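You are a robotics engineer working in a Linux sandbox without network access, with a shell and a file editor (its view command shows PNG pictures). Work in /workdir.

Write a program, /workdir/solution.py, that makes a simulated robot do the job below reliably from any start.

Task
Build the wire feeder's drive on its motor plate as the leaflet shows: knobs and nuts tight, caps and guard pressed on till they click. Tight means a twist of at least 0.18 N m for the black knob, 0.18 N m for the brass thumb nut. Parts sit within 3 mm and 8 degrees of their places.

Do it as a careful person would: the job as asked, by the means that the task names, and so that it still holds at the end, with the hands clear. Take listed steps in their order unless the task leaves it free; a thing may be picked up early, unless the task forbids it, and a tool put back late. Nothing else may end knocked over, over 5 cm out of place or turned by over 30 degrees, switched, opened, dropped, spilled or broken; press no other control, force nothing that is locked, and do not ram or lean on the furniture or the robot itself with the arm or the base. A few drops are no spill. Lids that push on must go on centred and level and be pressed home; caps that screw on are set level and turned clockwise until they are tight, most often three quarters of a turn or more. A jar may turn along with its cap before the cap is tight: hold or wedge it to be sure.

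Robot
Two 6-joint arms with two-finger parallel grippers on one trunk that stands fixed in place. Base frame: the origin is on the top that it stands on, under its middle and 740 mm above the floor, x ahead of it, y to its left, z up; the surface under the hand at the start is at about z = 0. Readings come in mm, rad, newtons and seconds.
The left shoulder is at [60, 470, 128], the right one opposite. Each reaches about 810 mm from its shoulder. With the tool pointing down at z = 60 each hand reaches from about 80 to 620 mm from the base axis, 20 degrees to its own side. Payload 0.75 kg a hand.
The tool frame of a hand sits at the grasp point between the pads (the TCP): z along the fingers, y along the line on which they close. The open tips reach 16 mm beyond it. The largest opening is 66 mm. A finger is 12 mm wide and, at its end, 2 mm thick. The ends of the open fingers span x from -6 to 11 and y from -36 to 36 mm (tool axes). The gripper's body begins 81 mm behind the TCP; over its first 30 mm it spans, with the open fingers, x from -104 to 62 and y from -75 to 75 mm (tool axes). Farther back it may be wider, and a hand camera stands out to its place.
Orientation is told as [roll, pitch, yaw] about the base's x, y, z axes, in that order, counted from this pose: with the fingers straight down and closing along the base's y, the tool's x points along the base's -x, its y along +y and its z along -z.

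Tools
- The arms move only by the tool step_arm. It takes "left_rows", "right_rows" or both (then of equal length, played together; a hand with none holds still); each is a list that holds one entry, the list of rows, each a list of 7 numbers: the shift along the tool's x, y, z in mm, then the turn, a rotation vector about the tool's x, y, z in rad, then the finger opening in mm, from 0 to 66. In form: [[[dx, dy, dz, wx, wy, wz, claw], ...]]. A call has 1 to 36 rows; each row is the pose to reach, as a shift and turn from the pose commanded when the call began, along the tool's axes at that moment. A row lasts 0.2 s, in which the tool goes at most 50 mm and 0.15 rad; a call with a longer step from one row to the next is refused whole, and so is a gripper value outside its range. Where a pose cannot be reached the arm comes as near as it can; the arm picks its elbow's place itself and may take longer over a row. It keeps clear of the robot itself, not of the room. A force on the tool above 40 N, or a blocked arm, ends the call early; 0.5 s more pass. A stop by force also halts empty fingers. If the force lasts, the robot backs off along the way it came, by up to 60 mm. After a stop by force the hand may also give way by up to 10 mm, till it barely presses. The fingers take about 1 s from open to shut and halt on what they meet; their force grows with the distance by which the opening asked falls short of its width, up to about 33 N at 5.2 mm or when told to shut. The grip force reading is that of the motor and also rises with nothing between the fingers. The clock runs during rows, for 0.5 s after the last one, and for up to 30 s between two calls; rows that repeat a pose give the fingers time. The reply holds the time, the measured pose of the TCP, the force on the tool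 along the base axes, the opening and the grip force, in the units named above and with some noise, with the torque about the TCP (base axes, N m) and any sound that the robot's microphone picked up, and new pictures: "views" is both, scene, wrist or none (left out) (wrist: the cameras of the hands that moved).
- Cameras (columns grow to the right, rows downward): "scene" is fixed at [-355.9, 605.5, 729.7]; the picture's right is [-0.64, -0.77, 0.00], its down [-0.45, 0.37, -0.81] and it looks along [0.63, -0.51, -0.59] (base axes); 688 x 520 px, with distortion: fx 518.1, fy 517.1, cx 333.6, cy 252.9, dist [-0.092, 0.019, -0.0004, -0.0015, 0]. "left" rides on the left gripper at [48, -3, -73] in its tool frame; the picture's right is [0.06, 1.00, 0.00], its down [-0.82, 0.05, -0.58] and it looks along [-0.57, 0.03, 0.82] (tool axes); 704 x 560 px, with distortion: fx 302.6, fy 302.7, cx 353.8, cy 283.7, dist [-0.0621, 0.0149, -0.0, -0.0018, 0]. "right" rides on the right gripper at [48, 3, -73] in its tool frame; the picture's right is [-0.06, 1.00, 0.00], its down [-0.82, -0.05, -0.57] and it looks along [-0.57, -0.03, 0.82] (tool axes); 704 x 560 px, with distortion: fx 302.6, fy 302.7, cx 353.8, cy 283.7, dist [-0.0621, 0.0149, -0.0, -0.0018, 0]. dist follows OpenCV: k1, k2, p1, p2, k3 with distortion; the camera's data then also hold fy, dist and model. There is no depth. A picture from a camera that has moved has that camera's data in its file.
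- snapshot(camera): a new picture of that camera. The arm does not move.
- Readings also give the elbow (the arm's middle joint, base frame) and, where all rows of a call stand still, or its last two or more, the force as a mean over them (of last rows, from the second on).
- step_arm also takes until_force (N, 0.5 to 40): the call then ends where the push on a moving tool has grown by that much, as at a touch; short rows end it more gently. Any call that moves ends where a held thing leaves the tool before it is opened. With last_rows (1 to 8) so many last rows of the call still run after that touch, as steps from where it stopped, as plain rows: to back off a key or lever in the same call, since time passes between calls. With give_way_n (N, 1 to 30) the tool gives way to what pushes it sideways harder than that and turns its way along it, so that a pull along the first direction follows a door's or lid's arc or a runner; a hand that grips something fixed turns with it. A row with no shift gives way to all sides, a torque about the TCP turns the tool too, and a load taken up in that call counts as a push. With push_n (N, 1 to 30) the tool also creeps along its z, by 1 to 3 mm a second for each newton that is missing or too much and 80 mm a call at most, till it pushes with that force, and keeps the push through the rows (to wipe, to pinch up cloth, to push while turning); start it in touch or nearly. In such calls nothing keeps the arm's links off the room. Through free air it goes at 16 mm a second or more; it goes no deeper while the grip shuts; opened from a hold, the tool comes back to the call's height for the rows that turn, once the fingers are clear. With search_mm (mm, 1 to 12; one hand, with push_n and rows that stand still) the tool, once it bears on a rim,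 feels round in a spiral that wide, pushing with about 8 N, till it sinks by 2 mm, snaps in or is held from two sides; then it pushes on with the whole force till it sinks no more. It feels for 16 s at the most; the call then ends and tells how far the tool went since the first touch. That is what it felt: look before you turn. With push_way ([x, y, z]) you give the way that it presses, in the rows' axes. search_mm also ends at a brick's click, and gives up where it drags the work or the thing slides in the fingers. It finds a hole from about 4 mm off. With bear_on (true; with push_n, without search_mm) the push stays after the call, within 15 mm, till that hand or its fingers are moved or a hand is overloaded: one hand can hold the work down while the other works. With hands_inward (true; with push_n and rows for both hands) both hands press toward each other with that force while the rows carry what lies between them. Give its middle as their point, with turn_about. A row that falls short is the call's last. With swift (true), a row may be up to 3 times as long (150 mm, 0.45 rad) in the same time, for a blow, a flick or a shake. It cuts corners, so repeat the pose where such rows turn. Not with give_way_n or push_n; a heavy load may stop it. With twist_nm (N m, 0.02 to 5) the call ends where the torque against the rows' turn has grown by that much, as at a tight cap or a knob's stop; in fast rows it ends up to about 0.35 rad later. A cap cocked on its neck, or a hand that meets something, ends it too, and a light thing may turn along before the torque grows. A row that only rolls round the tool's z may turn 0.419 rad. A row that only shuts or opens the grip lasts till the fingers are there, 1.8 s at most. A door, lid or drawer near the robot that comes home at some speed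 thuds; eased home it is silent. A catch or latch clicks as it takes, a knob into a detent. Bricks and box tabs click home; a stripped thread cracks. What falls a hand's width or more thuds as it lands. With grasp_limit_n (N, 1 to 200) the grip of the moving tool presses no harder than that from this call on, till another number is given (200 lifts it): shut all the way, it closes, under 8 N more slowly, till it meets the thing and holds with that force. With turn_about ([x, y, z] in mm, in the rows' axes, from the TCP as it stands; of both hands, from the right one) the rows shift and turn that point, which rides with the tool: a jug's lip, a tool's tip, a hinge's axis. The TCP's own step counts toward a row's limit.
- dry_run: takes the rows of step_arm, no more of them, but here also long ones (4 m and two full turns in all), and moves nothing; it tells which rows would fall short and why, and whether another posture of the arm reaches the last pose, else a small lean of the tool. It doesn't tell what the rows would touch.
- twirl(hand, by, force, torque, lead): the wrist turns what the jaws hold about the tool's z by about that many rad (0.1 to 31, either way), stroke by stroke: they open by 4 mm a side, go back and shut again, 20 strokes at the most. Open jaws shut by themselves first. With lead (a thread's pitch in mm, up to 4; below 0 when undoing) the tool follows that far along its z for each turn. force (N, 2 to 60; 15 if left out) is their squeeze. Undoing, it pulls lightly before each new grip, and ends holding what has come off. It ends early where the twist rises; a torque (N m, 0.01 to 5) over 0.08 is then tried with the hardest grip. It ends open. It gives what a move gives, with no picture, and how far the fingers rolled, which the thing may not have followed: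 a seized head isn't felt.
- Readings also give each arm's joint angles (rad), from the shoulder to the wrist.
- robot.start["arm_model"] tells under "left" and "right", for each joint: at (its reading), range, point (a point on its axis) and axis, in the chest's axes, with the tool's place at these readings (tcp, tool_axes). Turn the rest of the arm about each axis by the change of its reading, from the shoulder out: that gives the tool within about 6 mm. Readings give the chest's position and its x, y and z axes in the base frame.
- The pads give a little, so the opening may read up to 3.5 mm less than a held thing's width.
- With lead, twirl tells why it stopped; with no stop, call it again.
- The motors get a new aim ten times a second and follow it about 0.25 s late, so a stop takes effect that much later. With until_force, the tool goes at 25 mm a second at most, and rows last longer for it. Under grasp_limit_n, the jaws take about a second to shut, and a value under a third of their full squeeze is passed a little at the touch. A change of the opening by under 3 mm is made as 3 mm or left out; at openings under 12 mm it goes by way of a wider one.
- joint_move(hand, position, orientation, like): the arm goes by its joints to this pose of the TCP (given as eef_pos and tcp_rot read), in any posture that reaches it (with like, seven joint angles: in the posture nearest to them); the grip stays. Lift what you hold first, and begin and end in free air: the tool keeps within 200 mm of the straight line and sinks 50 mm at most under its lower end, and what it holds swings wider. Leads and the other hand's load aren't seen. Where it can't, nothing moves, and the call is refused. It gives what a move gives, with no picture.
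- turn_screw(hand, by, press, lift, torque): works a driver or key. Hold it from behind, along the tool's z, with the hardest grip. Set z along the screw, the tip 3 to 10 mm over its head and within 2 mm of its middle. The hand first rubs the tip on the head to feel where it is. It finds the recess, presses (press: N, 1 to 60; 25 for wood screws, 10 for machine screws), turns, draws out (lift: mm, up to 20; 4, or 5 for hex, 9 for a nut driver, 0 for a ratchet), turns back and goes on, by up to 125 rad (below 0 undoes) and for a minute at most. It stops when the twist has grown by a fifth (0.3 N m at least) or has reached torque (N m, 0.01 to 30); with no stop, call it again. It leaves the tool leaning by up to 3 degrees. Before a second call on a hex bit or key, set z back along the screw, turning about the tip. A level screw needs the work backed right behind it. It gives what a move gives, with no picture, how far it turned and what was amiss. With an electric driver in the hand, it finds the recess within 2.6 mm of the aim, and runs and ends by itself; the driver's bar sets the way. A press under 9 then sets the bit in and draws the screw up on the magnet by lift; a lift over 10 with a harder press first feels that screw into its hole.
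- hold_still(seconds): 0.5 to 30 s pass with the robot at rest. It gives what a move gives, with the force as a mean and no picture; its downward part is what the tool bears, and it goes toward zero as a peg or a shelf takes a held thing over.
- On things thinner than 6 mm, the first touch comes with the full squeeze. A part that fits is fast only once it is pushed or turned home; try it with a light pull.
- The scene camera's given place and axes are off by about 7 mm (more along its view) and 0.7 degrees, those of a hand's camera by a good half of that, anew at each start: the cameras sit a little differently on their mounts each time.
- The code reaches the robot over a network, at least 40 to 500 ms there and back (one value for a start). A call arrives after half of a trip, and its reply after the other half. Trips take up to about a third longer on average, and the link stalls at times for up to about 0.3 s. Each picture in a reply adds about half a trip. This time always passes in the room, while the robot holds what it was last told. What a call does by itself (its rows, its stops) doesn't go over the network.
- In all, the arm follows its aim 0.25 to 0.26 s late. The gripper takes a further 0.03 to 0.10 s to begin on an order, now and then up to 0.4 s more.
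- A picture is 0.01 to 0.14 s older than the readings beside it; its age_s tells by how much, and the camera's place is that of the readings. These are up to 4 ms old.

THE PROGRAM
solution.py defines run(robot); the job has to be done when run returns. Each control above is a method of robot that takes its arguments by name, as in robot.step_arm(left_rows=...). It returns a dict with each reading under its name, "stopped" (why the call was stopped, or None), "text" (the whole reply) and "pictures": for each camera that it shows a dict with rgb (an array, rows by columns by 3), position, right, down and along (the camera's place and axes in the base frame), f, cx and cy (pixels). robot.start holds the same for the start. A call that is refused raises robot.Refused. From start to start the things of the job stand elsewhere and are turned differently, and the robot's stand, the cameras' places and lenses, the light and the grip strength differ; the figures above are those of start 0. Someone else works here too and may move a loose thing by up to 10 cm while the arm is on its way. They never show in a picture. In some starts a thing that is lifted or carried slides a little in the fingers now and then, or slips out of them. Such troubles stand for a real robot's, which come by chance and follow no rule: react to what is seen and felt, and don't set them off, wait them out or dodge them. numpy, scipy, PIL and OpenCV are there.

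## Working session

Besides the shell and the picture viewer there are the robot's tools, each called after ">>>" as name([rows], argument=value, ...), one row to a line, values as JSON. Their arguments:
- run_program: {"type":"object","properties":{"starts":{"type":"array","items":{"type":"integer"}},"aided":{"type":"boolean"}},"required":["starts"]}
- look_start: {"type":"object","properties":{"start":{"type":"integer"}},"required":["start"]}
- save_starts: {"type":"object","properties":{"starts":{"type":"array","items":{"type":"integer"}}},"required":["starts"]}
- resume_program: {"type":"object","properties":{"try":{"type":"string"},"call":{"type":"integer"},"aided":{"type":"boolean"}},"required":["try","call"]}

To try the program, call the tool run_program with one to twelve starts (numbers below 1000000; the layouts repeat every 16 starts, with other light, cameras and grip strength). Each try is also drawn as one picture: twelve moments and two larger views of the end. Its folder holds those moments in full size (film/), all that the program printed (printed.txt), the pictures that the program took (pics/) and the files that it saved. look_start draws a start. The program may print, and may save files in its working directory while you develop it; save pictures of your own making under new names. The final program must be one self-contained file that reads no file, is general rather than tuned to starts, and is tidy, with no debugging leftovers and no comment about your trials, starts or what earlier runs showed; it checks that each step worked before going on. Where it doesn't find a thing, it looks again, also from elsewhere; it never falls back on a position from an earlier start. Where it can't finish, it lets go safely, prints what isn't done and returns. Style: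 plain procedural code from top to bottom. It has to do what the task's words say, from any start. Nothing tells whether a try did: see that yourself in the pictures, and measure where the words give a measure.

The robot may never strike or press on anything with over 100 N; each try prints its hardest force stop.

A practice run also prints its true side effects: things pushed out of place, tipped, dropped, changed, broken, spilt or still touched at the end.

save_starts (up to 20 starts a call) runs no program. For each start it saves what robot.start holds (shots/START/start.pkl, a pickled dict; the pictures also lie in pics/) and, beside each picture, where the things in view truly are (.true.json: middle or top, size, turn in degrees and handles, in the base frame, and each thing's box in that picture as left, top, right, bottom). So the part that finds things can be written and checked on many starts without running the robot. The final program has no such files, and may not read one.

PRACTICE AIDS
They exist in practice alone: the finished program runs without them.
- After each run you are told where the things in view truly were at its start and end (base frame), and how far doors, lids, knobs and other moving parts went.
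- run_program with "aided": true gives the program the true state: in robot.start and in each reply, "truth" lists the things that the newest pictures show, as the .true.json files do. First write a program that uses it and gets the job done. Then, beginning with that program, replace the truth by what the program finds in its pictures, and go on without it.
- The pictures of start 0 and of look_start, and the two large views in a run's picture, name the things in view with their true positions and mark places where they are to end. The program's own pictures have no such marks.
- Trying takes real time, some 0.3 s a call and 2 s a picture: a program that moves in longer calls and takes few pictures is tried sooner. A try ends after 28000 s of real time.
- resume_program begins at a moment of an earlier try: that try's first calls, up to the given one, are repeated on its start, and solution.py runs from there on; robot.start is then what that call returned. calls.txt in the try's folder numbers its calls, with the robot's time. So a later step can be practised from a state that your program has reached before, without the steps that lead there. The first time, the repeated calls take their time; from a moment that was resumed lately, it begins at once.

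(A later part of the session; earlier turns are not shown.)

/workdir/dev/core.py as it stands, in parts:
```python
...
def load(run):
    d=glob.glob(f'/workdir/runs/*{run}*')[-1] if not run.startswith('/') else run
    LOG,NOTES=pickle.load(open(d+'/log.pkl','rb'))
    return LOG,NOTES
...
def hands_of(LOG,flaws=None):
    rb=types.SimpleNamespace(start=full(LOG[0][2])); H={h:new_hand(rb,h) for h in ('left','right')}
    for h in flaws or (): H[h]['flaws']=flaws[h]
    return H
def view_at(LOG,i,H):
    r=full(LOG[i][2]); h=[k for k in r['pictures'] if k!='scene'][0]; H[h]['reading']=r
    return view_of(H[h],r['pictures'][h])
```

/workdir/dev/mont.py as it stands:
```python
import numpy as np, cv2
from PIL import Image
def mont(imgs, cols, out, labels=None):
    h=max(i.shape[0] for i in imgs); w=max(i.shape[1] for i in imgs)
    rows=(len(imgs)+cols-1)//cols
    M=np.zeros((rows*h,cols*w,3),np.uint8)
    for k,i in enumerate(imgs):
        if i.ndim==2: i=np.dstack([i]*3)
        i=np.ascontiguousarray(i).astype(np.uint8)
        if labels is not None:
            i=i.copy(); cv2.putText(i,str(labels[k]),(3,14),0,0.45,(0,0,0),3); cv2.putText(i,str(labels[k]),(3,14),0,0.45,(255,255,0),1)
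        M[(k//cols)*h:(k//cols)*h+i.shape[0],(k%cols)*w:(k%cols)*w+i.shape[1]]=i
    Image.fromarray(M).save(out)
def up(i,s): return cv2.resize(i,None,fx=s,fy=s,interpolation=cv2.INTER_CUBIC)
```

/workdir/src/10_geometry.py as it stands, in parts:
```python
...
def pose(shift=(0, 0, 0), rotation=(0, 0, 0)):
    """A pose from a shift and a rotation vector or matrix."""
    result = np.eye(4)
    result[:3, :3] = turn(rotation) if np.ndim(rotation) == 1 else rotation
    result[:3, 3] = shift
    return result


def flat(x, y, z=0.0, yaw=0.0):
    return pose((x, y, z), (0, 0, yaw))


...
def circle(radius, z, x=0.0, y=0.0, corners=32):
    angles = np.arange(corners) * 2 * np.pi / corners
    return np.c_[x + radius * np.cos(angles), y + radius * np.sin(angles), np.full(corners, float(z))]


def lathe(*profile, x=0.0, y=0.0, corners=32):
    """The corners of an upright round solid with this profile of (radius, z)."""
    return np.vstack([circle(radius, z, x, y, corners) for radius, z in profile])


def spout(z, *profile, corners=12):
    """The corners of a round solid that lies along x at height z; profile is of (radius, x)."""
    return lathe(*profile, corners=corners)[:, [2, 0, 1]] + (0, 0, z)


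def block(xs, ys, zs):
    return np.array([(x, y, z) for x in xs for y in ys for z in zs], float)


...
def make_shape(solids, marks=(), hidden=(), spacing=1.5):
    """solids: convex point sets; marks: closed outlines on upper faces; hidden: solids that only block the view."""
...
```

```bash
cd /workdir && cat src/40_arm.py src/45_colours.py src/50_calibrate.py
```

```text
# ---------------------------------------------------------------- the arms

UPPER_ARM, FOREARM, WRIST = 305.9, 300.0, 200.0
LOWEST_JOINTS = np.array([-2.95, -1.55, 0.25, -2.9, 0.05, -2.95])
HIGHEST_JOINTS = np.array([2.95, 1.37, 2.82, 2.9, 2.14, 2.95])
DOWN = pose(rotation=np.diag([-1.0, 1.0, -1.0]))
MIRROR = np.diag([1.0, -1.0, 1.0, 1.0])
OPEN = 66.0

# How far each flaw of an arm may go: joint zeros, sag, lean of the base, link lengths, the camera's seat.
FLAW_DOUBT = np.r_[[0.045] * 6, [0.015] * 3, [0.012] * 2, [2.0] * 2, [3.5] * 3, [0.006] * 3]
NO_FLAWS = np.zeros(len(FLAW_DOUBT))
# A fine move ends along this joint direction, so that friction always holds the joints on the same side.
RUN_IN = np.array([0.010, -0.012, -0.018, -0.016, 0.020, 0.020])


def new_hand(robot, name):
    hand = dict(robot=robot, name=name, side=1 if name == "left" else -1, reading=robot.start,
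                claw=OPEN, flaws=NO_FLAWS, held=None)
    hand["shoulder"] = np.array([60.0, 470.0 * hand["side"], 128.0])
    hand["mount"] = inverse(read_tool(hand)) @ given_camera(robot.start["pictures"][name])
    return hand


def read(hand, name):
    return hand["reading"][hand["name"] + "_" + name]


def read_tool(hand):
    return pose(read(hand, "eef_pos"), Rotation.from_euler("xyz", read(hand, "tcp_rot")).as_matrix()) @ DOWN


def given_camera(picture):
    left, _, right = np.linalg.svd(np.array([picture["right"], picture["down"], picture["along"]], float).T)
    return pose(picture["position"], left @ right)


def hinge(axis, angle, length=0.0):
    """A turn about y (axis 1) or z (axis 2), followed by a step along the new z."""
    c, s = np.cos(angle), np.sin(angle)
    if axis == 1:
        return np.array([[c, 0, s, s * length], [0, 1, 0, 0], [-s, 0, c, c * length], [0, 0, 0, 1]])
    return np.array([[c, -s, 0, 0], [s, c, 0, 0], [0, 0, 1, length], [0, 0, 0, 1]])


def tool_at(hand, joints, flaws=NO_FLAWS):
    """The tool's pose at these joint angles; with no flaws, the pose that the robot reads."""
    upper, fore, wrist = np.sin(np.cumsum(joints[[1, 2, 4]]))
    angles = joints + flaws[:6]
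    angles[[1, 2, 4]] += flaws[6:9] * (0.75 * upper + 0.45 * fore + 0.1 * wrist - 0.8, fore + 0.25 * wrist - 1, wrist)
    return (pose(hand["shoulder"], (*flaws[9:11], 0)) @ hinge(2, angles[0]) @ hinge(1, angles[1], UPPER_ARM + flaws[11])
            @ hinge(1, angles[2], FOREARM + flaws[12]) @ hinge(2, angles[3]) @ hinge(1, angles[4])
            @ hinge(2, angles[5], WRIST))


def plain_joints(hand, tool):
    x, y, z = tool[:3, 3] - WRIST * tool[:3, 2] - hand["shoulder"]
    bend = np.arccos(np.clip((x * x + y * y + z * z - UPPER_ARM ** 2 - FOREARM ** 2) / (2 * UPPER_ARM * FOREARM), -1, 1))
    lean = np.arctan2(np.hypot(x, y), z) - np.arctan2(FOREARM * np.sin(bend), UPPER_ARM + FOREARM * np.cos(bend))
    waist = np.arctan2(y, x)
    rest = (hinge(2, waist) @ hinge(1, lean + bend))[:3, :3].T @ tool[:3, :3]
    return np.array([waist, lean, bend, np.arctan2(rest[1, 2], rest[0, 2]), np.arccos(np.clip(rest[2, 2], -1, 1)),
                     np.arctan2(rest[2, 1], -rest[2, 0])])


def joints_now(hand):
    return plain_joints(hand, read_tool(hand))


def joints_for(hand, tool):
    """The joint readings at which the tool truly has this pose."""
    wanted = joints = plain_joints(hand, tool)
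    for _ in range(3):
        joints = wrap(joints + wrap(wanted - plain_joints(hand, tool_at(hand, joints, hand["flaws"]))))
    return joints


def tool_now(hand):
    return tool_at(hand, joints_now(hand), hand["flaws"])


def camera_seat(hand, flaws):
    """The camera's pose in the tool's frame."""
    return pose(flaws[13:16]) @ hand["mount"] @ pose(rotation=flaws[16:19])


def joint_room(hand, tool):
    """How far (rad) the joints stay from their ends at this pose; below 0 it is out of reach."""
    joints = joints_for(hand, tool)
    return min((joints - LOWEST_JOINTS).min(), (HIGHEST_JOINTS - joints).min())


def upright(x, y, z, yaw=0.0, pitch=0.0, roll=0.0):
    """A tool pose with the fingers down; a pitch below 0 points them ahead."""
    return flat(x, y, z, yaw) @ pose(rotation=(0, pitch, 0)) @ pose(rotation=(roll, 0, 0)) @ DOWN


def raised(frame, height):
    return pose((0, 0, height)) @ frame


def play(hand, path, rest=0, **options):
    """Runs the tool through these read poses, and waits for so many rows at the last."""
    back = inverse(read_tool(hand))
    rows = [[*map(float, twist_of(back @ place)), float(hand["claw"])] for place in [*path, *path[-1:] * rest]]
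    hand["reading"] = hand["robot"].step_arm(**{hand["name"] + "_rows": [rows]}, **options)
    return hand["reading"]


def arc(hand, start, goal, speed):
    """Read poses from one set of joint angles to another; the tool swings round the shoulder and eases in and out."""
    ends = [hinge(2, -joints[0]) @ pose(-hand["shoulder"]) @ tool_at(hand, joints * (1, 1, 1, 1, 1, 0))
            for joints in (start, goal)]
    change, swing = turn_of(inverse(ends[0]) @ ends[1]), goal - start
    length = np.linalg.norm(ends[1][:3, 3] - ends[0][:3, 3]) + abs(swing[0]) * max(abs(end[0, 3]) for end in ends)
    angle = np.linalg.norm(change) + abs(swing[0] - swing[5]) + 0.5 * abs(swing[0])
    count = int(np.ceil(1.3 * max(length / speed, angle / 0.135, 0.5)))
    even = np.arange(1, count + 1) / count
    return [pose(hand["shoulder"]) @ hinge(2, start[0] + share * swing[0])
            @ pose((1 - share) * ends[0][:3, 3] + share * ends[1][:3, 3], ends[0][:3, :3] @ turn(share * change))
            @ hinge(2, start[5] + share * swing[5]) for share in even - 0.045 * np.sin(2 * np.pi * even)]


def go(hand, tool, speed=45.0, rest=0, **options):
    """Brings the tool to about this true pose. Returns False if something stopped it."""
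    goal = np.clip(joints_for(hand, tool), LOWEST_JOINTS - 0.05, HIGHEST_JOINTS + 0.05)
    while len(path := arc(hand, joints_now(hand), goal, speed)) > 22:
        if play(hand, path[:min(20, len(path) // 2)])["stopped"]:
            return False
    return not play(hand, path, rest, **options)["stopped"]


def settle(hand, tool, within=0.6, tries=5):
    """Brings the tool to this true pose, from a little above, against the joints' friction."""
    goal = joints_for(hand, tool)
    if np.linalg.norm(tool_now(hand)[:3, 3] - tool[:3, 3]) > 20:
        if not go(hand, tool_at(hand, goal + RUN_IN, hand["flaws"])):
            return False
    for _ in range(tries):
        path = [tool_at(hand, goal + share * RUN_IN) for share in (1, 1, 0.8, 0.6, 0.45, 0.3, 0.2, 0.1, 0, 0)]
        if play(hand, path)["stopped"]:
            return False
        miss = tool_now(hand)[:3, 3] - tool[:3, 3]
        if np.hypot(*miss[:2]) < within and abs(miss[2]) < 2.5 * within:
            break
    return True


def set_claw(hand, width, **options):
    hand["claw"] = float(np.clip(width, 0, OPEN))
    play(hand, [read_tool(hand)], **options)
    return read(hand, "width")


def finger_places(tool, width):
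    return [tool @ flip @ pose((0, width / 2, 0)) for flip in (np.eye(4), MIRROR)]


def look(hand):
    """A picture from the hand's camera, with the readings that belong to it."""
    return view_of(hand, play(hand, [read_tool(hand)], views="wrist")["pictures"][hand["name"]])


def view_of(hand, picture):
    view = dict(picture, hand=hand, joints=joints_now(hand), width=read(hand, "width"))
    prepare_edges(view)
    return view


def camera_of(view, flaws=None):
    hand = view["hand"]
    flaws = hand["flaws"] if flaws is None else flaws
    return tool_at(hand, view["joints"], flaws) @ camera_seat(hand, flaws)


def fingers_in(view, margin=0.7):
    """The fingers, as blockers of the view."""
    tool = inverse(camera_seat(view["hand"], view["hand"]["flaws"]))
    return [(FINGER, place, margin) for place in finger_places(tool, view["width"])]


def aiming(hand, target, distance, attitude, row=130):
    """The tool pose, turned as attitude, from which the camera sees the target that far off and in that row."""
    seat = camera_seat(hand, hand["flaws"])
    spot = carry(seat, distance * unit((0, (row - 280) / 300, 1)))
    return pose(np.asarray(target, float) - attitude[:3, :3] @ spot, attitude[:3, :3])


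# ---------------------------------------------------------------- colours

def hidden_pixels(view, blockers, step=8):
    """A mask of the pixels that these blockers cover."""
    height, width = view["rgb"].shape[:2]
    grid = np.stack(np.meshgrid(np.arange(step / 2, width, step), np.arange(step / 2, height, step)), -1)
    mask = blocked(3000 * rays(view, grid), blockers).reshape(grid.shape[:2]).astype(np.uint8)
    return cv2.resize(255 * mask, (width, height)) > 60


def tints(view, free):
    """Lightness, redness and blueness of each pixel (logarithms), counted from the table's colour at that place."""
    image = np.log(cv2.GaussianBlur(view["rgb"].astype(np.float32) * view["gain"], (0, 0), 0.8) + 12)
    tint = np.dstack([image.mean(2), image[..., 0] - image[..., 1], image[..., 2] - image[..., 1]])
    height, width = free.shape
    y, x = np.mgrid[-1:1:height * 1j, -1:1:width * 1j].astype(np.float32)
    terms = np.dstack([np.ones_like(x), x, y, x * x, x * y, y * y])
    values, places = tint[::5, ::5][free[::5, ::5]], terms[::5, ::5][free[::5, ::5]]
    warm = (values[:, 2] < -0.08) & (values[:, 1] > 0) & (values[:, 0] > 4.3)
    fitted = np.zeros((6, 3))
    fitted[0] = np.median(values[warm] if warm.sum() > 100 else values, 0)
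    for limit in (2.0, 1.5, 1.0, 1.0):
        alike = (np.abs(values - places @ fitted) < limit * np.array([0.15, 0.035, 0.045])).all(1)
        fitted += np.linalg.solve(places[alike].T @ places[alike] + 3 * np.eye(6),
                                  places[alike].T @ (values - places @ fitted)[alike])
    return tint - terms @ fitted.astype(np.float32)


def patches(mask, least):
    """The pixels (column, row) of each connected patch of at least that size, largest first."""
    count, labels, stats, _ = cv2.connectedComponentsWithStats(mask.astype(np.uint8))
    found = []
    for label in sorted(range(1, count), key=lambda label: -stats[label, 4]):
        left, top, width, height, size = stats[label]
        if size >= least:
            found.append(np.argwhere(labels[top:top + height, left:left + width] == label)[:, ::-1] + (left, top))
    return found


def on_level(view, camera, spots, height):
    """Where the lines of sight through these pixels meet the level of that height."""
    ways = rays(view, spots) @ camera[:3, :3].T
    return camera[:3, 3] + ways * ((height - camera[2, 3]) / np.minimum(ways[:, 2:], -0.05))


# ---------------------------------------------------------------- finding the plate, and the arms' flaws from it

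def see_fingers(view):
    """The tool's pose in the camera's frame as the fingers show it, and how surely; None if they don't show well."""
    end, *roots = finger_solids()
    shape = make_shape(both_fingers([end], view["width"]), hidden=both_fingers(roots, view["width"]), spacing=1.0)
    guess = inverse(view["hand"]["mount"])
    start, _ = shift_shape(view, shape, guess, lattice(12, 12, 12, 1.5), blur=3.0)
    start, _ = shift_shape(view, shape, start, lattice(1.5, 1.5, 1.5, 0.5), blur=1.5)
    place, support, told = fit_shape(view, shape, guess, [5, 5, 5, .006, .006, .006], (4, 3, 2, 1.5, 1.5), (), start)
    return (place, told) if support > 0.6 else None


def whitener(told, noise):
    """Scales a pose's error to standard deviations, given what a picture told and what the arm adds."""
    spread = np.linalg.inv(told + 1e-3 * np.diag(1 / np.square(noise))) + np.diag(np.square(noise))
    return np.linalg.cholesky(np.linalg.inv(spread)).T


def note_sighting(job, view, plate=None):
    """Keeps what this view shows of the fingers and of the plate (its pose in the camera's frame, and how surely)."""
    sighting = dict(hand=view["hand"], joints=view["joints"])
    fingers = see_fingers(view)
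    if fingers:
        job["sightings"].append(dict(sighting, of="fingers", place=fingers[0],
                                     scale=whitener(fingers[1], [.2, .2, .2, .01, .01, .01])))
    if plate:
        job["sightings"].append(dict(sighting, of="plate", place=plate[0],
                                     scale=whitener(plate[1], [.6, .6, .6, .004, .004, .003])))


def calibrate(job):
    """Fits both arms' flaws and the plate's place to all the sightings."""
    hands, count = job["hands"], len(FLAW_DOUBT)

    def misfits(values):
        flaws = dict(zip(hands, values[3:].reshape(2, count) * FLAW_DOUBT))
        plate = job["plate"] @ flat(10 * values[0], 10 * values[1], 0, 0.05 * values[2])
        rows = [0.01 * values[:3], values[3:]]
        for sighting in job["sightings"]:
            own = flaws[sighting["hand"]["name"]]
            if sighting["of"] == "plate":
                expected = inverse(camera_of(sighting, own)) @ plate
            else:
                expected = inverse(camera_seat(sighting["hand"], own))
            rows.append(sighting["scale"] @ twist_of(inverse(sighting["place"]) @ expected))
        return np.concatenate(rows)

    values = np.r_[0, 0, 0, np.concatenate([hand["flaws"] / FLAW_DOUBT for hand in hands.values()])]
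    values = least_squares(misfits, values, max_nfev=6).x
    values = least_squares(misfits, values, loss="cauchy", f_scale=2.5, max_nfev=6).x
    job["plate"] = job["plate"] @ flat(10 * values[0], 10 * values[1], 0, 0.05 * values[2])
    for hand, flaws in zip(hands.values(), values[3:].reshape(2, count) * FLAW_DOUBT):
        hand["flaws"] = flaws


def fit_plate(view, guess, span):
    """Fits the bare plate, which lies up to span mm from the guess (camera frame)."""
    blockers = fingers_in(view, 2.5)
    start, _ = shift_shape(view, PLATE, guess, lattice(span, span, span / 2, 3.0), blockers, blur=3.0)
    return fit_shape(view, PLATE, start, [30, 30, 30, .08, .08, .08], (14, 12, 10, 8, 6, 4, 3, 2, 1.5, 1.5), blockers)


def spot_plate(view):
    """The middle of the largest grey patch of the plate's size, and the fit of the plate to it if that holds."""
    camera, free = camera_of(view), ~hidden_pixels(view, fingers_in(view, 4.0))
    light, red, blue = np.moveaxis(tints(view, free), 2, 0)
    grey = free & (blue - red > 0.11) & (blue - red < 0.7) & (blue > 0.05) & (np.abs(light) < 0.55)
    grey = cv2.morphologyEx(grey.astype(np.uint8), cv2.MORPH_OPEN, np.ones((7, 7), np.uint8))
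    hint = None
    for patch in patches(grey, 1500)[:3]:
        points = on_level(view, camera, patch[::5], PLATE_HEIGHT)
        middle, size, angle = cv2.minAreaRect(points[:, :2].astype(np.float32))
        if max(size) > 270 or min(size) > 170:
            continue
        hint = np.r_[middle, PLATE_HEIGHT] if hint is None else hint
        if max(size) > 160 and min(size) > 95:
            yaw = np.radians(angle + (90 if size[0] > size[1] else 0))
            fits = [fit_plate(view, inverse(camera) @ flat(*middle, PLATE_HEIGHT, yaw + half), 12) for half in (0, np.pi)]
            place, support, told = max(fits, key=lambda fit: fit[1])
            if support > 0.45:
                return hint, (place, told)
    return hint, None


def plate_poses(hand, middle):
    """Tool poses in reach that show the plate's middle from many sides."""
    bearing = np.arctan2(*(middle - hand["shoulder"])[1::-1])
    poses = []
    for distance, yaw, pitch, roll in ((290, 0, -0.15, 0), (200, 0, -0.1, 0), (210, 0.8, -0.1, 0.3), (210, -0.8, -0.1, -0.3),
                                       (200, -1.7, 0.1, -0.1), (330, 0, -0.65, 0), (190, 0, -0.5, 0),
                                       (240, 0.3, -0.3, -0.4), (200, 1.6, 0.1, 0.15)):
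        for outward in np.arange(0, 0.65, 0.1):
            attitude = flat(0, 0, 0, bearing) @ pose(rotation=(0, -outward, 0)) @ upright(0, 0, 0, yaw, pitch, roll)
            tool = aiming(hand, middle, distance, attitude, row=125)
            if joint_room(hand, tool) > 0.05 and tool[2, 3] > 140:
                poses.append(tool)
                break
    return poses


def park(hand):
    """Lifts the hand and takes it to its own side."""
    here = tool_now(hand)
    if here[2, 3] < 170:
        go(hand, raised(here, 170 - here[2, 3]))
    return go(hand, upright(330, 450 * hand["side"], 200))


def find_plate(job, hand):
    """Looks over the table from several places till the plate shows whole."""
    for x, y in ((260, 60), (380, 100), (150, 130), (300, 300), (450, 300), (150, 300)):
        tool = upright(x, y * hand["side"], 270, 0, -0.1, -0.25 * hand["side"])
        for _ in range(3):
            go(hand, tool, rest=1)
            view = look(hand)
            hint, fit = spot_plate(view)
            if fit:
                seen = camera_of(view) @ fit[0]
                job["plate"] = flat(*seen[:2, 3], PLATE_HEIGHT, yaw_of(seen))
                note_sighting(job, view, fit)
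                calibrate(job)
                return True
            poses = [] if hint is None else plate_poses(hand, hint)
            if not poses:
                break
            tool = poses[0]
    return False


def learn_arm(job, hand):
    """Views the plate from many sides and learns from that where the tool truly is. True if that worked."""
    good = 0
    for tool in plate_poses(hand, job["plate"][:3, 3]):
        go(hand, tool, rest=2)
        view = look(hand)
        place, support, told = fit_plate(view, inverse(camera_of(view)) @ job["plate"], 12 if good > 1 else 45)
        if support > 0.4:
            good += 1
            note_sighting(job, view, (place, told))
            if good <= 2:
                calibrate(job)
    calibrate(job)
    return good >= 4
```

```bash
cd /workdir && cat dev/main1.py dev/core.py dev/harness.py dev/pshapes2.py
```

```text
def run(robot):
    job = dict(hands={name: new_hand(robot, name) for name in ("left", "right")}, sightings=[], plate=np.eye(4))
    left, right = job["hands"].values()
    for hand in (left, right):
        note_sighting(job, view_of(hand, robot.start["pictures"][hand["name"]]))
    calibrate(job)
    park(left); park(right)
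    if not find_plate(job, right):
        print('no plate'); return
    T = robot.start['truth']; T = T['things'] if isinstance(T, dict) else T
    three = any(t['centre'][:2] == [410.0, 355.0] for t in T)
    for hand in (right, left):
        ok = learn_arm(job, hand)
        s = hand['side']
        for x, y, z, pitch in ((260, 60, 270, -0.75), (380, 290, 300, -0.25), (260, 300, 310, 0), (100, 270, 310, 0.12)):
            go(hand, upright(x, y * s, z, 0, pitch), rest=1)
            view = look(hand); note('survey', hand['name'], view['joints'])
        park(hand)
        if three:
            TT = {'right':dict(guard=(380,-205,15),brass=(235,-358,14),black=(435,-315,14),gear=(377,-345,11),yellow=(361,-443,6),green=(228,-430,16),knob=(225,-229,14),nut=(305,-258,9),silver=(81,-149,6)),'left':dict(pinion=(410,355,10),blue=(117,197,14),cap=(108,249,7))}
            for k, c in TT[hand['name']].items():
                b = np.arctan2(c[1] - 470 * s, c[0] - 60)
                for yaw, pit, d in ((0, 0.1, 130), (2.0, 0.0, 130), (-2.0, -0.3, 130), (0.7, -0.6, 135), (-0.7, -0.65, 135)):
                    tool = aiming(hand, c, d + (30 if k == 'guard' else 0), upright(0, 0, 0, b + yaw, pit), row=170)
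                    if tool[2, 3] < 58: tool = aiming(hand, c, d + 30, upright(0, 0, 0, b + yaw, pit), row=170)
                    if joint_room(hand, tool) < 0 or tool[2, 3] < 55: continue
                    go(hand, raised(tool_now(hand), 130 - tool_now(hand)[2, 3])); go(hand, raised(tool, 130 - tool[2, 3])); go(hand, tool, rest=2)
                    look(hand); note('close', k, c)
            park(hand)
    say(ok, twist_of(job['plate']))
    note('job', job['plate'], {h: v['flaws'] for h, v in job['hands'].items()}, [dict(s, hand=s['hand']['name']) for s in job['sightings']])
import glob, pickle, sys, time, json, types
def note(*a, **k): pass
def say(*a): print(*[np.round(x, 2) if isinstance(x, (float, np.ndarray, np.floating)) else x for x in a])
for _f in sorted(glob.glob('/workdir/src/[0-9]*.py')):
    exec(compile(open(_f).read(), _f, 'exec'))
from mont import mont, up
np.set_printoptions(suppress=True, precision=2, linewidth=170)
DEG=np.array([1,1,1,57.3,57.3,57.3])
def draw(view, items, box=None, s=3, blockers=(), pad=12):
    """items: list of (shape, place)"""
    E=[seen_edges(view,sh,pl,blockers) for sh,pl in items]
    U=[pixels(view,carry(pl,e[0])) for (sh,pl),e in zip(items,E)]
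    if box is None:
        a=np.vstack(U) if U else []; box=np.r_[a.min(0)-pad,a.max(0)+pad].astype(int) if len(a) else (0,0,704,560)
    x0,y0,x1,y1=max(box[0],0),max(box[1],0),box[2],box[3]
    if s>50: s=s/max(x1-x0,y1-y0)
    im=up(np.ascontiguousarray(np.clip(view['rgb'][y0:y1,x0:x1]*view.get('gain',1),0,255).astype(np.uint8)),s)
    for u,e in zip(U,E):
        for (x,y),w in zip(u,e[2]):
            cv2.circle(im,(int(round((x-x0+0.5)*s-0.5)),int(round((y-y0+0.5)*s-0.5))),1 if s>2.5 else 0,(255,0,255) if w>0.9 else (0,255,255),-1)
    return im
def load(run):
    d=glob.glob(f'/workdir/runs/*{run}*')[-1] if not run.startswith('/') else run
    LOG,NOTES=pickle.load(open(d+'/log.pkl','rb'))
    return LOG,NOTES
def full(r):
    r=dict(r)
    if r.get('pictures'): r['pictures']={h:{k:(cv2.imdecode(v,1) if k=='rgb' else v) for k,v in p.items()} for h,p in r['pictures'].items()}
    return r
def hands_of(LOG,flaws=None):
    rb=types.SimpleNamespace(start=full(LOG[0][2])); H={h:new_hand(rb,h) for h in ('left','right')}
    for h in flaws or (): H[h]['flaws']=flaws[h]
    return H
def view_at(LOG,i,H):
    r=full(LOG[i][2]); h=[k for k in r['pictures'] if k!='scene'][0]; H[h]['reading']=r
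    return view_of(H[h],r['pictures'][h])


# ---- development harness (not part of the final program)
import pickle as _pickle, time as _time, traceback as _tb, types as _types
_LOG, _NOTES = [], []
def note(*a, **k):
    _NOTES.append((len(_LOG), a, k))
def say(*a):
    print('[%d]' % len(_LOG), *[np.round(x, 2) if isinstance(x, (float, np.ndarray, np.floating)) else x for x in a])
def _strip(r):
    r = dict(r)
    if r.get('pictures'): r['pictures'] = {h: {k: (cv2.imencode('.png', v)[1] if k == 'rgb' else v) for k, v in p.items()} for h, p in r['pictures'].items()}
    return r
_run = run
def run(robot):
    np.set_printoptions(suppress=True, precision=2, linewidth=200)
    proxy = _types.SimpleNamespace(start=robot.start, Refused=robot.Refused)
    _LOG.append(('start', {}, _strip(robot.start)))
    def wrapped(name):
        def call(**kw):
            r = getattr(robot, name)(**kw)
            _LOG.append((name, kw, _strip(r)))
            if r.get('stopped'): say('STOPPED', name, r['stopped'])
            return r
        return call
    for name in ('step_arm', 'snapshot', 'dry_run', 'twirl', 'hold_still', 'joint_move'):
        setattr(proxy, name, wrapped(name))
    t0 = _time.process_time()
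    try:
        _run(proxy)
    except Exception:
        print(_tb.format_exc()[-1500:])
    print('cpu', round(_time.process_time() - t0))
    _pickle.dump((_LOG, _NOTES), open('log.pkl', 'wb'))
from core import *
import inspect
def gear(R=23,h=10,rh=7.7,rb=4.3): return make_shape([lathe((R,0),(R,h)),lathe((rh,h),(rh,22))],[circle(rb,22)])
def pinion(R=13.5,h=10,rh=7.3,rb=4.2): return make_shape([lathe((R,0),(R,h)),lathe((rh,h),(rh,20))],[circle(rb,20)])
def yellow(R=18,c=1.5,r1=14.7,r2=10.8,rb=8.1): return make_shape([lathe((R-c,0),(R,c),(R,12-c),(R-c,12))],[circle(r1,12),circle(r2,12),circle(rb,12)])
def silver(R=18,c=1.2,r1=14.7,r2=11,rb=4.6): return make_shape([lathe((R-c,0),(R,c),(R,12-c),(R-c,12))],[circle(r1,12),circle(r2,12),circle(rb,12)])
def knob(R=13.3,h=14.4,rs=10,c=2): return make_shape([lathe((rs,0),(rs,h)),lathe((R,h),(R,28-c),(R-c,28))])
def nut(R=12.8,h=7,rs=9.5,c=1.5,d=2,rb=4.3): return make_shape([lathe((rs,0),(rs,h)),lathe((R,h),(R,18-c),(R-d,18))],[circle(rb,18)])
def cap(R=8.8,h=11.9,r2=5): return make_shape([lathe((R,0),(R,h),(r2,13.5),(1,14))])
def guide(L=9,W=7,H=28,z=16.5,n=25,r1=3.4,r2=1.5,rn=4.3,a=16,b=22.4,rh=6.3): return make_shape([block((-L,L),(-W,W),(0,H)),spout(z,(r1,L),(r2,n)),spout(z,(rn,-L),(rn,-a)),spout(z,(rh,-a),(rh,-b))])
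def black(L=9,W=7,H=28,z=16,n=18.4,r1=3,r2=1.5): return make_shape([block((-L,L),(-W,W),(0,H)),spout(z,(r1,L),(r2,n)),spout(z,(r1,-L),(r2,-n))])
def green(rh=11,h=23.3,L=46,w=7.2,hb=9,hp=9.5,rp=12.2,z1=22.5,r1=4,r2=3,rb=4.45): return make_shape([lathe((rh,0),(rh,h)),block((0,L),(-w,w),(0,hb)),lathe((rp,0),(rp,hp),x=L),lathe((r1,hp),(r1,z1),x=L,corners=12),lathe((r2,z1),(r2,31),x=L,corners=12)],[circle(rb,h)])
def guard(x0=-19,x1=-0.5,L=60,h=24,rt=7,Y=60,ht=24,a0=-16,a1=-1,aw=14,ah=35,t=10,tw=14,rb=3.6): return make_shape([block((x0,x1),(-L,L),(0,h)),lathe((rt,0),(rt,ht),y=Y,corners=16),lathe((rt,0),(rt,ht),y=-Y,corners=16),block((a0,a1),(-aw,aw),(h,ah)),block((x1,t),(-tw,tw),(h-2,h))],[circle(rb,ht,y=Y,corners=16),circle(rb,ht,y=-Y,corners=16)])
def defaults(f): return {k:v.default for k,v in inspect.signature(f).parameters.items()}
def score(view,sh,pl,bl=()):
    p,t,w=seen_edges(view,sh,pl,bl); s,n=edge_normals(view,carry(pl,p),t@pl[:3,:3].T)
    return (w*np.sqrt(edge_strength(view,s[None],n[None])[0])).sum()/w.sum()
def tune(f,views,places,guess,doubt,rounds,only=None,P=None):
    P=P or defaults(f); B=[fingers_in(v,1.5) for v in views]
    def ev(P,fit=1):
        sh=f(**P); pl=[fit_shape(v,sh,g,doubt,(1.5,)*fit,b,start=p)[0] for v,p,g,b in zip(views,places,guess,B)]
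        return np.mean([score(v,sh,p,b) for v,p,b in zip(views,pl,B)]),pl
    for st in rounds:
        best,places=ev(P,2)
        for k in only or P:
            for sg in (1,-1):
                moved=False
                for it in range(3):
                    Q=dict(P); Q[k]=round(Q[k]+sg*st,2)
                    try: s,pl=ev(Q)
                    except Exception: break
                    if s>best+1e-4: best,P,moved=s,Q,True; places=pl
                    else: break
                if moved: break
    return P,places,best
```

View /workdir/start0/pics/000_scene.png

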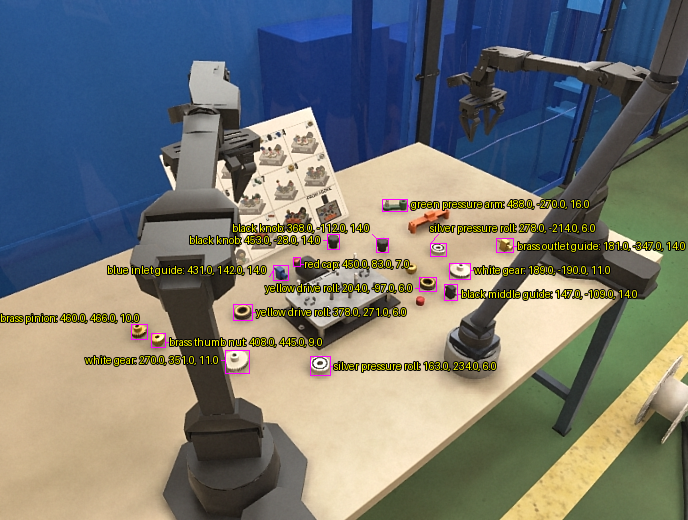

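```bash
cd /workdir && cat dev/mont.py && ls runs runs/008_start3 pics | head -120 && cd dev && python3 -c "
from core import *
LOG,N=load('008_start0')
T=LOG[0][2]['truth']
print(type(T))
T=T['things'] if isinstance(T,dict) else T
for t in T: print(t)
print([ (n,a[0]) for n,a,k in N])
"
```

```text
import numpy as np, cv2
from PIL import Image
def mont(imgs, cols, out, labels=None):
    h=max(i.shape[0] for i in imgs); w=max(i.shape[1] for i in imgs)
    rows=(len(imgs)+cols-1)//cols
    M=np.zeros((rows*h,cols*w,3),np.uint8)
    for k,i in enumerate(imgs):
        if i.ndim==2: i=np.dstack([i]*3)
        i=np.ascontiguousarray(i).astype(np.uint8)
        if labels is not None:
            i=i.copy(); cv2.putText(i,str(labels[k]),(3,14),0,0.45,(0,0,0),3); cv2.putText(i,str(labels[k]),(3,14),0,0.45,(255,255,0),1)
        M[(k//cols)*h:(k//cols)*h+i.shape[0],(k%cols)*w:(k%cols)*w+i.shape[1]]=i
    Image.fromarray(M).save(out)
def up(i,s): return cv2.resize(i,None,fx=s,fy=s,interpolation=cv2.INTER_CUBIC)
pics:
leaf.png
scenes0.png
scenes1.png
scenes2.png
t.png
t2.png

runs:
002_start1
003_start1
004_start3
005_start3
006_start3
006_start6
007_start0
007_start11
007_start5
007_start8
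008_start0
008_start11
008_start14
008_start25
008_start3
008_start7

runs/008_start3:
calls.txt
film
film.png
log.pkl
pics
printed.txt
solution.py
<class 'list'>
{'name': 'brass pinion', 'centre': [460.0, 466.0, 10.0], 'size': [27.0, 27.0, 20.0], 'yaw': 3.0, 'tilt': 0, 'foot_top_z': [0.0, 20.0]}
{'name': 'blue inlet guide', 'centre': [431.0, 142.0, 14.0], 'size': [46.0, 14.0, 28.0], 'yaw': 4.0, 'tilt': 0, 'foot_top_z': [0.0, 28.0]}
{'name': 'black middle guide', 'centre': [147.0, -109.0, 14.0], 'size': [36.0, 14.0, 28.0], 'yaw': 175.0, 'tilt': 0, 'foot_top_z': [0.0, 28.0]}
{'name': 'brass outlet guide', 'centre': [181.0, -347.0, 14.0], 'size': [46.0, 14.0, 28.0], 'yaw': -5.0, 'tilt': 0, 'foot_top_z': [0.0, 28.0]}
{'name': 'white gear', 'centre': [270.0, 351.0, 11.0], 'size': [45.0, 45.0, 22.0], 'yaw': -32.0, 'tilt': 0, 'foot_top_z': [0.0, 22.0]}
{'name': 'yellow drive roll', 'centre': [378.0, 271.0, 6.0], 'size': [37.0, 37.0, 12.0], 'yaw': 135.0, 'tilt': 0, 'foot_top_z': [0.0, 12.0]}
{'name': 'green pressure arm', 'centre': [483.0, 351.0, 16.0], 'size': [68.0, 24.0, 31.0], 'yaw': -175.0, 'tilt': 0, 'foot_top_z': [0.0, 31.0]}
{'name': 'silver pressure roll', 'centre': [163.0, 234.0, 6.0], 'size': [37.0, 37.0, 12.0], 'yaw': 1.0, 'tilt': 0, 'foot_top_z': [0.0, 12.0]}
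{'name': 'white gear', 'centre': [189.0, -190.0, 11.0], 'size': [45.0, 45.0, 22.0], 'yaw': -33.0, 'tilt': 0, 'foot_top_z': [0.0, 22.0]}
{'name': 'yellow drive roll', 'centre': [204.0, -97.0, 6.0], 'size': [37.0, 37.0, 12.0], 'yaw': 17.0, 'tilt': 0, 'foot_top_z': [0.0, 12.0]}
{'name': 'green pressure arm', 'centre': [488.0, -270.0, 16.0], 'size': [68.0, 24.0, 31.0], 'yaw': 56.0, 'tilt': 0, 'foot_top_z': [0.0, 31.0]}
{'name': 'silver pressure roll', 'centre': [278.0, -214.0, 6.0], 'size': [37.0, 37.0, 12.0], 'yaw': -61.0, 'tilt': 0, 'foot_top_z': [0.0, 12.0]}
{'name': 'black knob', 'centre': [453.0, -28.0, 14.0], 'size': [28.0, 28.0, 28.0], 'yaw': 66.0, 'tilt': 0, 'foot_top_z': [0.0, 28.0]}
{'name': 'red cap', 'centre': [450.0, 83.0, 7.0], 'size': [18.0, 18.0, 14.0], 'yaw': 43.0, 'tilt': 0, 'foot_top_z': [0.0, 14.0]}
{'name': 'brass thumb nut', 'centre': [408.0, 445.0, 9.0], 'size': [26.0, 26.0, 18.0], 'yaw': 134.0, 'tilt': 0, 'foot_top_z': [0.0, 18.0]}
{'name': 'black knob', 'centre': [368.0, -112.0, 14.0], 'size': [28.0, 28.0, 28.0], 'yaw': 6.0, 'tilt': 0, 'foot_top_z': [0.0, 28.0]}
[(27, 'survey'), (29, 'survey'), (31, 'survey'), (33, 'survey'), (55, 'survey'), (57, 'survey'), (59, 'survey'), (61, 'survey'), (62, 'job')]
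```

View /workdir/pics/leaf.png

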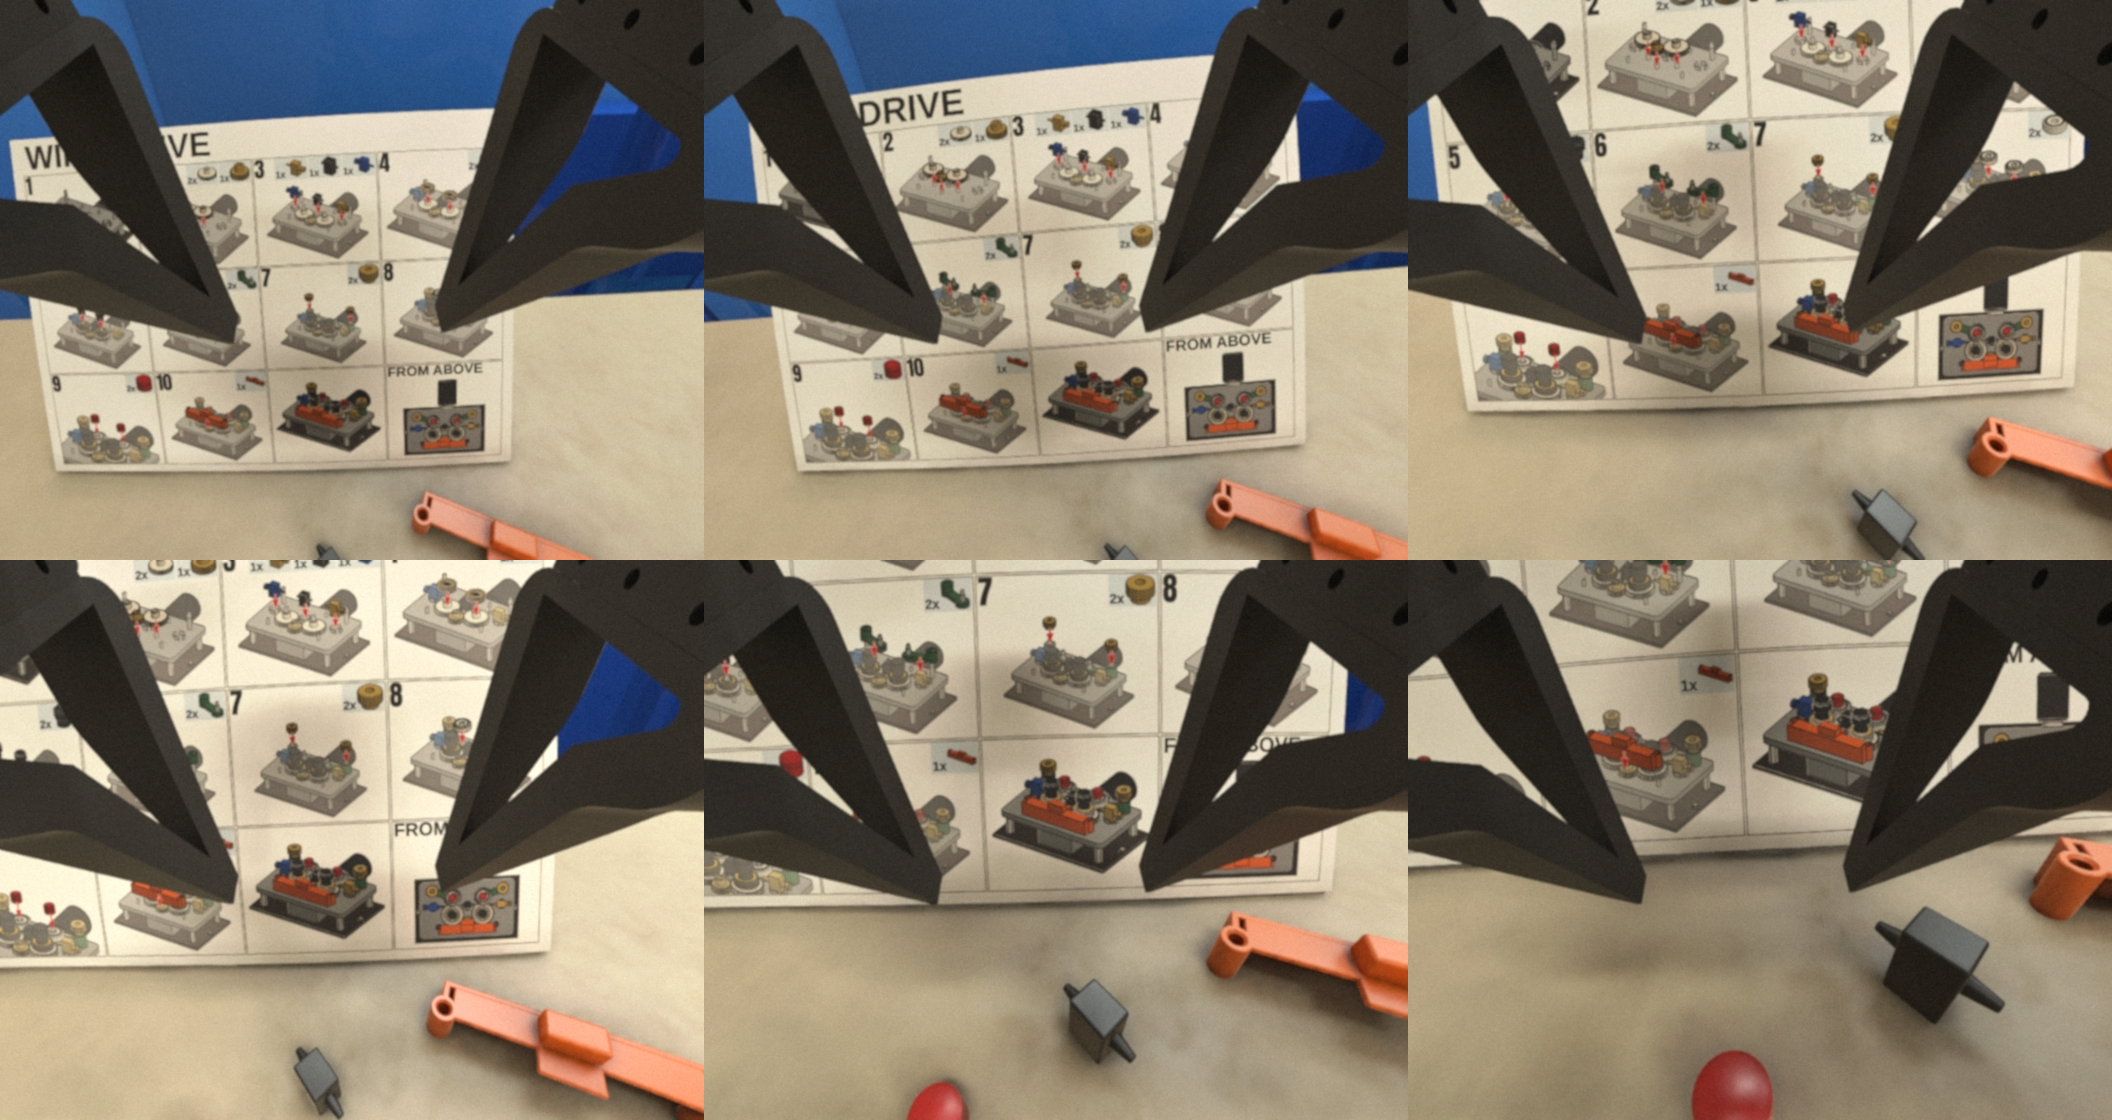

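```bash
cd /workdir/dev && python3 -c "
from core import *
LOG,N=load('008_start0')
H=hands_of(LOG,N[-1][1][2])
V=[view_at(LOG,n-1,H) for n,a,k in N if a[0]=='survey']
mont([up(np.clip(v['rgb']*v['gain'],0,255).astype(np.uint8),0.7) for v in V],4,'/workdir/pics/t.png')
"
```

```text
(no output)
```

View /workdir/pics/t.png

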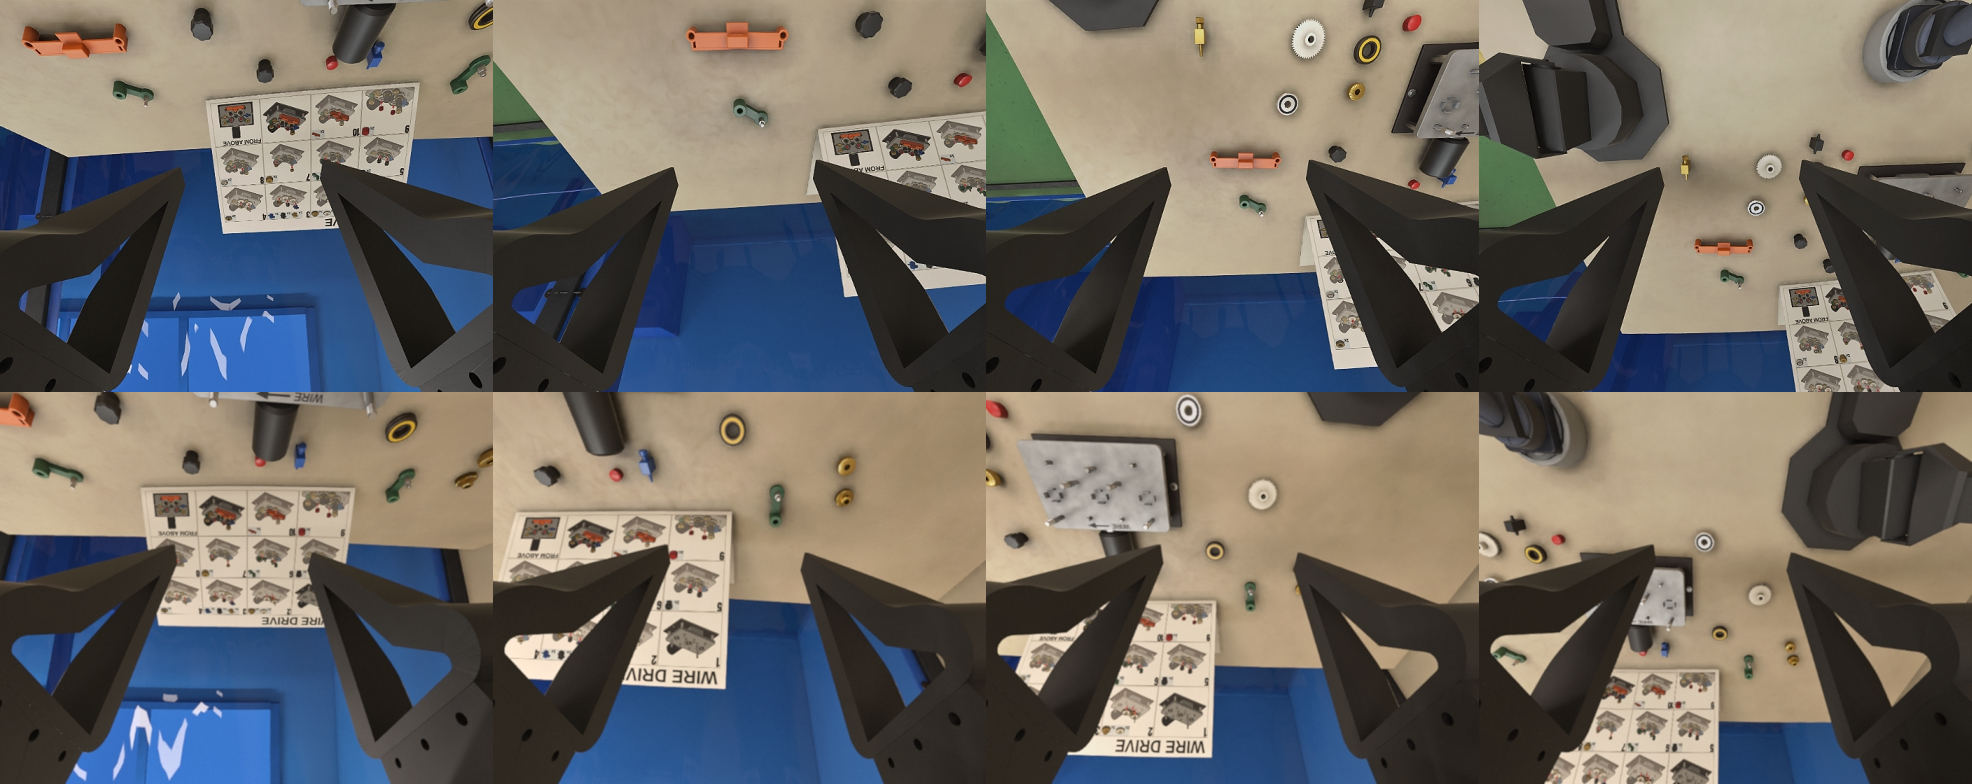

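```bash
cd /workdir && cat > src/22_parts.py <<'EOF'


def make_kind(name, solids, colours, grip, width, marks=(), coats=(), period=0.0):
    """A kind of part, with its origin under its axis.

    colours: one for each solid; coats: coloured areas on top; grip: where the fingertips' middle takes it;
    width: its width there; period: the turn after which it looks the same (0 for round parts).
    """
    shape = make_shape(solids, marks, spacing=1.2)
    return dict(name=name, shape=shape, solids=list(zip(solids, colours)), coats=coats, grip=np.array(grip, float),
                width=width, period=period, height=shape["corners"][:, 2].max())


def wheel_kind(name, colour, radius, thickness, hub, height):
    return make_kind(name, [lathe((radius, 0), (radius, thickness)), lathe((hub, thickness), (hub, height))],
                     [colour] * 2, (0, 0, thickness + 3.5), 2 * hub, [circle(4.1, height)])


def roll_kind(name, colour, ring_colour, radius, bevel, outer, inner, bore):
    rings = [circle(size, 12) for size in (outer, inner, bore)]
    return make_kind(name, [lathe((radius - bevel, 0), (radius, bevel), (radius, 12 - bevel), (radius - bevel, 12))],
                     [colour], (0, 0, 4.5), 2 * radius, rings, [(rings[0], ring_colour), (rings[1], colour)])


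def guide_kind(name, colour, spouts, period):
    return make_kind(name, [block((-8.9, 8.9), (-6.8, 6.8), (0, 27.3)), *spouts], [colour] * (1 + len(spouts)),
                     (0, 0, 15.0), 13.6, period=period)


def end_guide_kind(name, colour, nozzle):
    return guide_kind(name, colour, [spout(15.7, (nozzle, 8.9), (1.6, 24.2)), spout(15.7, (4.2, -8.9), (4.2, -15.6)),
                                     spout(15.7, (6, -15.6), (6, -21.7))], 2 * np.pi)


ARM_LENGTH, ARM_SWING = 45.0, np.radians(19.8)
GEAR = wheel_kind("white gear", "white", 24.4, 9.7, 7.6, 22)
PINION = wheel_kind("brass pinion", "brass", 15.0, 9.0, 7.1, 20)
INLET = end_guide_kind("blue inlet guide", "blue", 3.4)
MIDDLE = guide_kind("black middle guide", "dark", [spout(15.3, (3.6, 8.9 * end), (1.5, 18 * end)) for end in (1, -1)], np.pi)
OUTLET = end_guide_kind("brass outlet guide", "brass", 2.6)
DRIVE_ROLL = roll_kind("yellow drive roll", "dark", "brass", 18.5, 1.9, 15.3, 11.5, 9.3)
PRESSURE_ROLL = roll_kind("silver pressure roll", "silver", "dark", 18.3, 1.5, 15.0, 11.6, 6.3)
KNOB = make_kind("black knob", [lathe((10, 0), (10, 14.7)), lathe((13.4, 14.7), (13.4, 26.2), (11.6, 28))],
                 ["dark"] * 2, (0, 0, 18.0), 26.8)
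NUT = make_kind("brass thumb nut", [lathe((8.1, 0), (8.1, 7.3)), lathe((12.7, 7.3), (12.7, 17.4), (10.4, 18))],
                ["brass"] * 2, (0, 0, 10.0), 25.4, [circle(4.3, 18)])
CAP = make_kind("red cap", [lathe((9, 0), (9, 12.3), (5.2, 13.5), (1, 14))], ["red"], (0, 0, 4.5), 18.0)
ARM = make_kind("green pressure arm",
                [lathe((10.8, 0), (10.8, 22.8)), block((0, ARM_LENGTH), (-7.4, 7.4), (0, 8.7)),
                 lathe((12.3, 0), (12.3, 9.1), x=ARM_LENGTH), lathe((5, 9.1), (5, 22.8), x=ARM_LENGTH, corners=16),
                 lathe((2.8, 22.8), (2.8, 31), x=ARM_LENGTH, corners=12)],
                ["green"] * 3 + ["silver"] * 2, (0, 0, 11.0), 21.6, [circle(4.25, 22.8)], period=2 * np.pi)
GUARD = make_kind("orange guard",
                  [block((-19.6, 0.1), (-60.7, 60.7), (0, 24.2)), block((0.1, 10.4), (-13.5, 13.5), (22.2, 24.2)),
                   *(lathe((6, 0), (6, 23), y=y, corners=16) for y in (60, -60)),
                   block((-15.3, -2), (-13.5, 13.5), (24.2, 35.7))],
                  ["orange"] * 5, (-8.6, 0, 27.5), 13.3, period=2 * np.pi)
KINDS = (GEAR, PINION, INLET, MIDDLE, OUTLET, DRIVE_ROLL, KNOB, ARM, NUT, PRESSURE_ROLL, CAP, GUARD)
EOF
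cd dev && cat > data.py <<'EOF'
from core import *
RUNS=['008_start3','008_start0','008_start11','008_start7','008_start14','008_start25','007_start5','007_start8']
BYNAME={k['name']:k for k in KINDS}
def truth_pose(t):
    k=BYNAME.get(t['name'])
    if k is None: return None,None
    c=k['shape']['corners']; mid=(c.min(0)+c.max(0))/2
    return k,flat(t['centre'][0],t['centre'][1],0,np.radians(t['yaw']))@pose((-mid[0],-mid[1],0))
def survey(run):
    LOG,N=load(run); job=N[-1][1]; H=hands_of(LOG,job[2])
    V=[view_at(LOG,n-1,H) for n,a,k in N if a[0]=='survey']
    T=[]
    for L in LOG:
        for t in L[2].get('truth') or ():
            if not any(u['name']==t['name'] and u['centre']==t['centre'] for u in T): T.append(t)
    return V,H,job[1],T
EOF
python3 -c "
from data import *
for r in RUNS:
    V,H,P,T=survey(r); print(r,len(V),len(T),sorted(set(t['name'] for t in T)-set(BYNAME)),[t for t in T if 'guard' in t['name'] or t['name'] not in BYNAME])
"
```

```text
008_start3 8 16 [] []
008_start0 8 16 [] []
008_start11 8 17 [] []
008_start7 8 17 [] []
008_start14 8 19 ['orange gear guard'] [{'name': 'orange gear guard', 'centre': [427.0, -52.0, 18.0], 'size': [134.0, 30.0, 36.0], 'yaw': -127.0, 'tilt': 0, 'foot_top_z': [0.0, 36.0]}]
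008_start25 8 17 [] []
007_start5 10 16 [] []
007_start8 10 17 [] []
```

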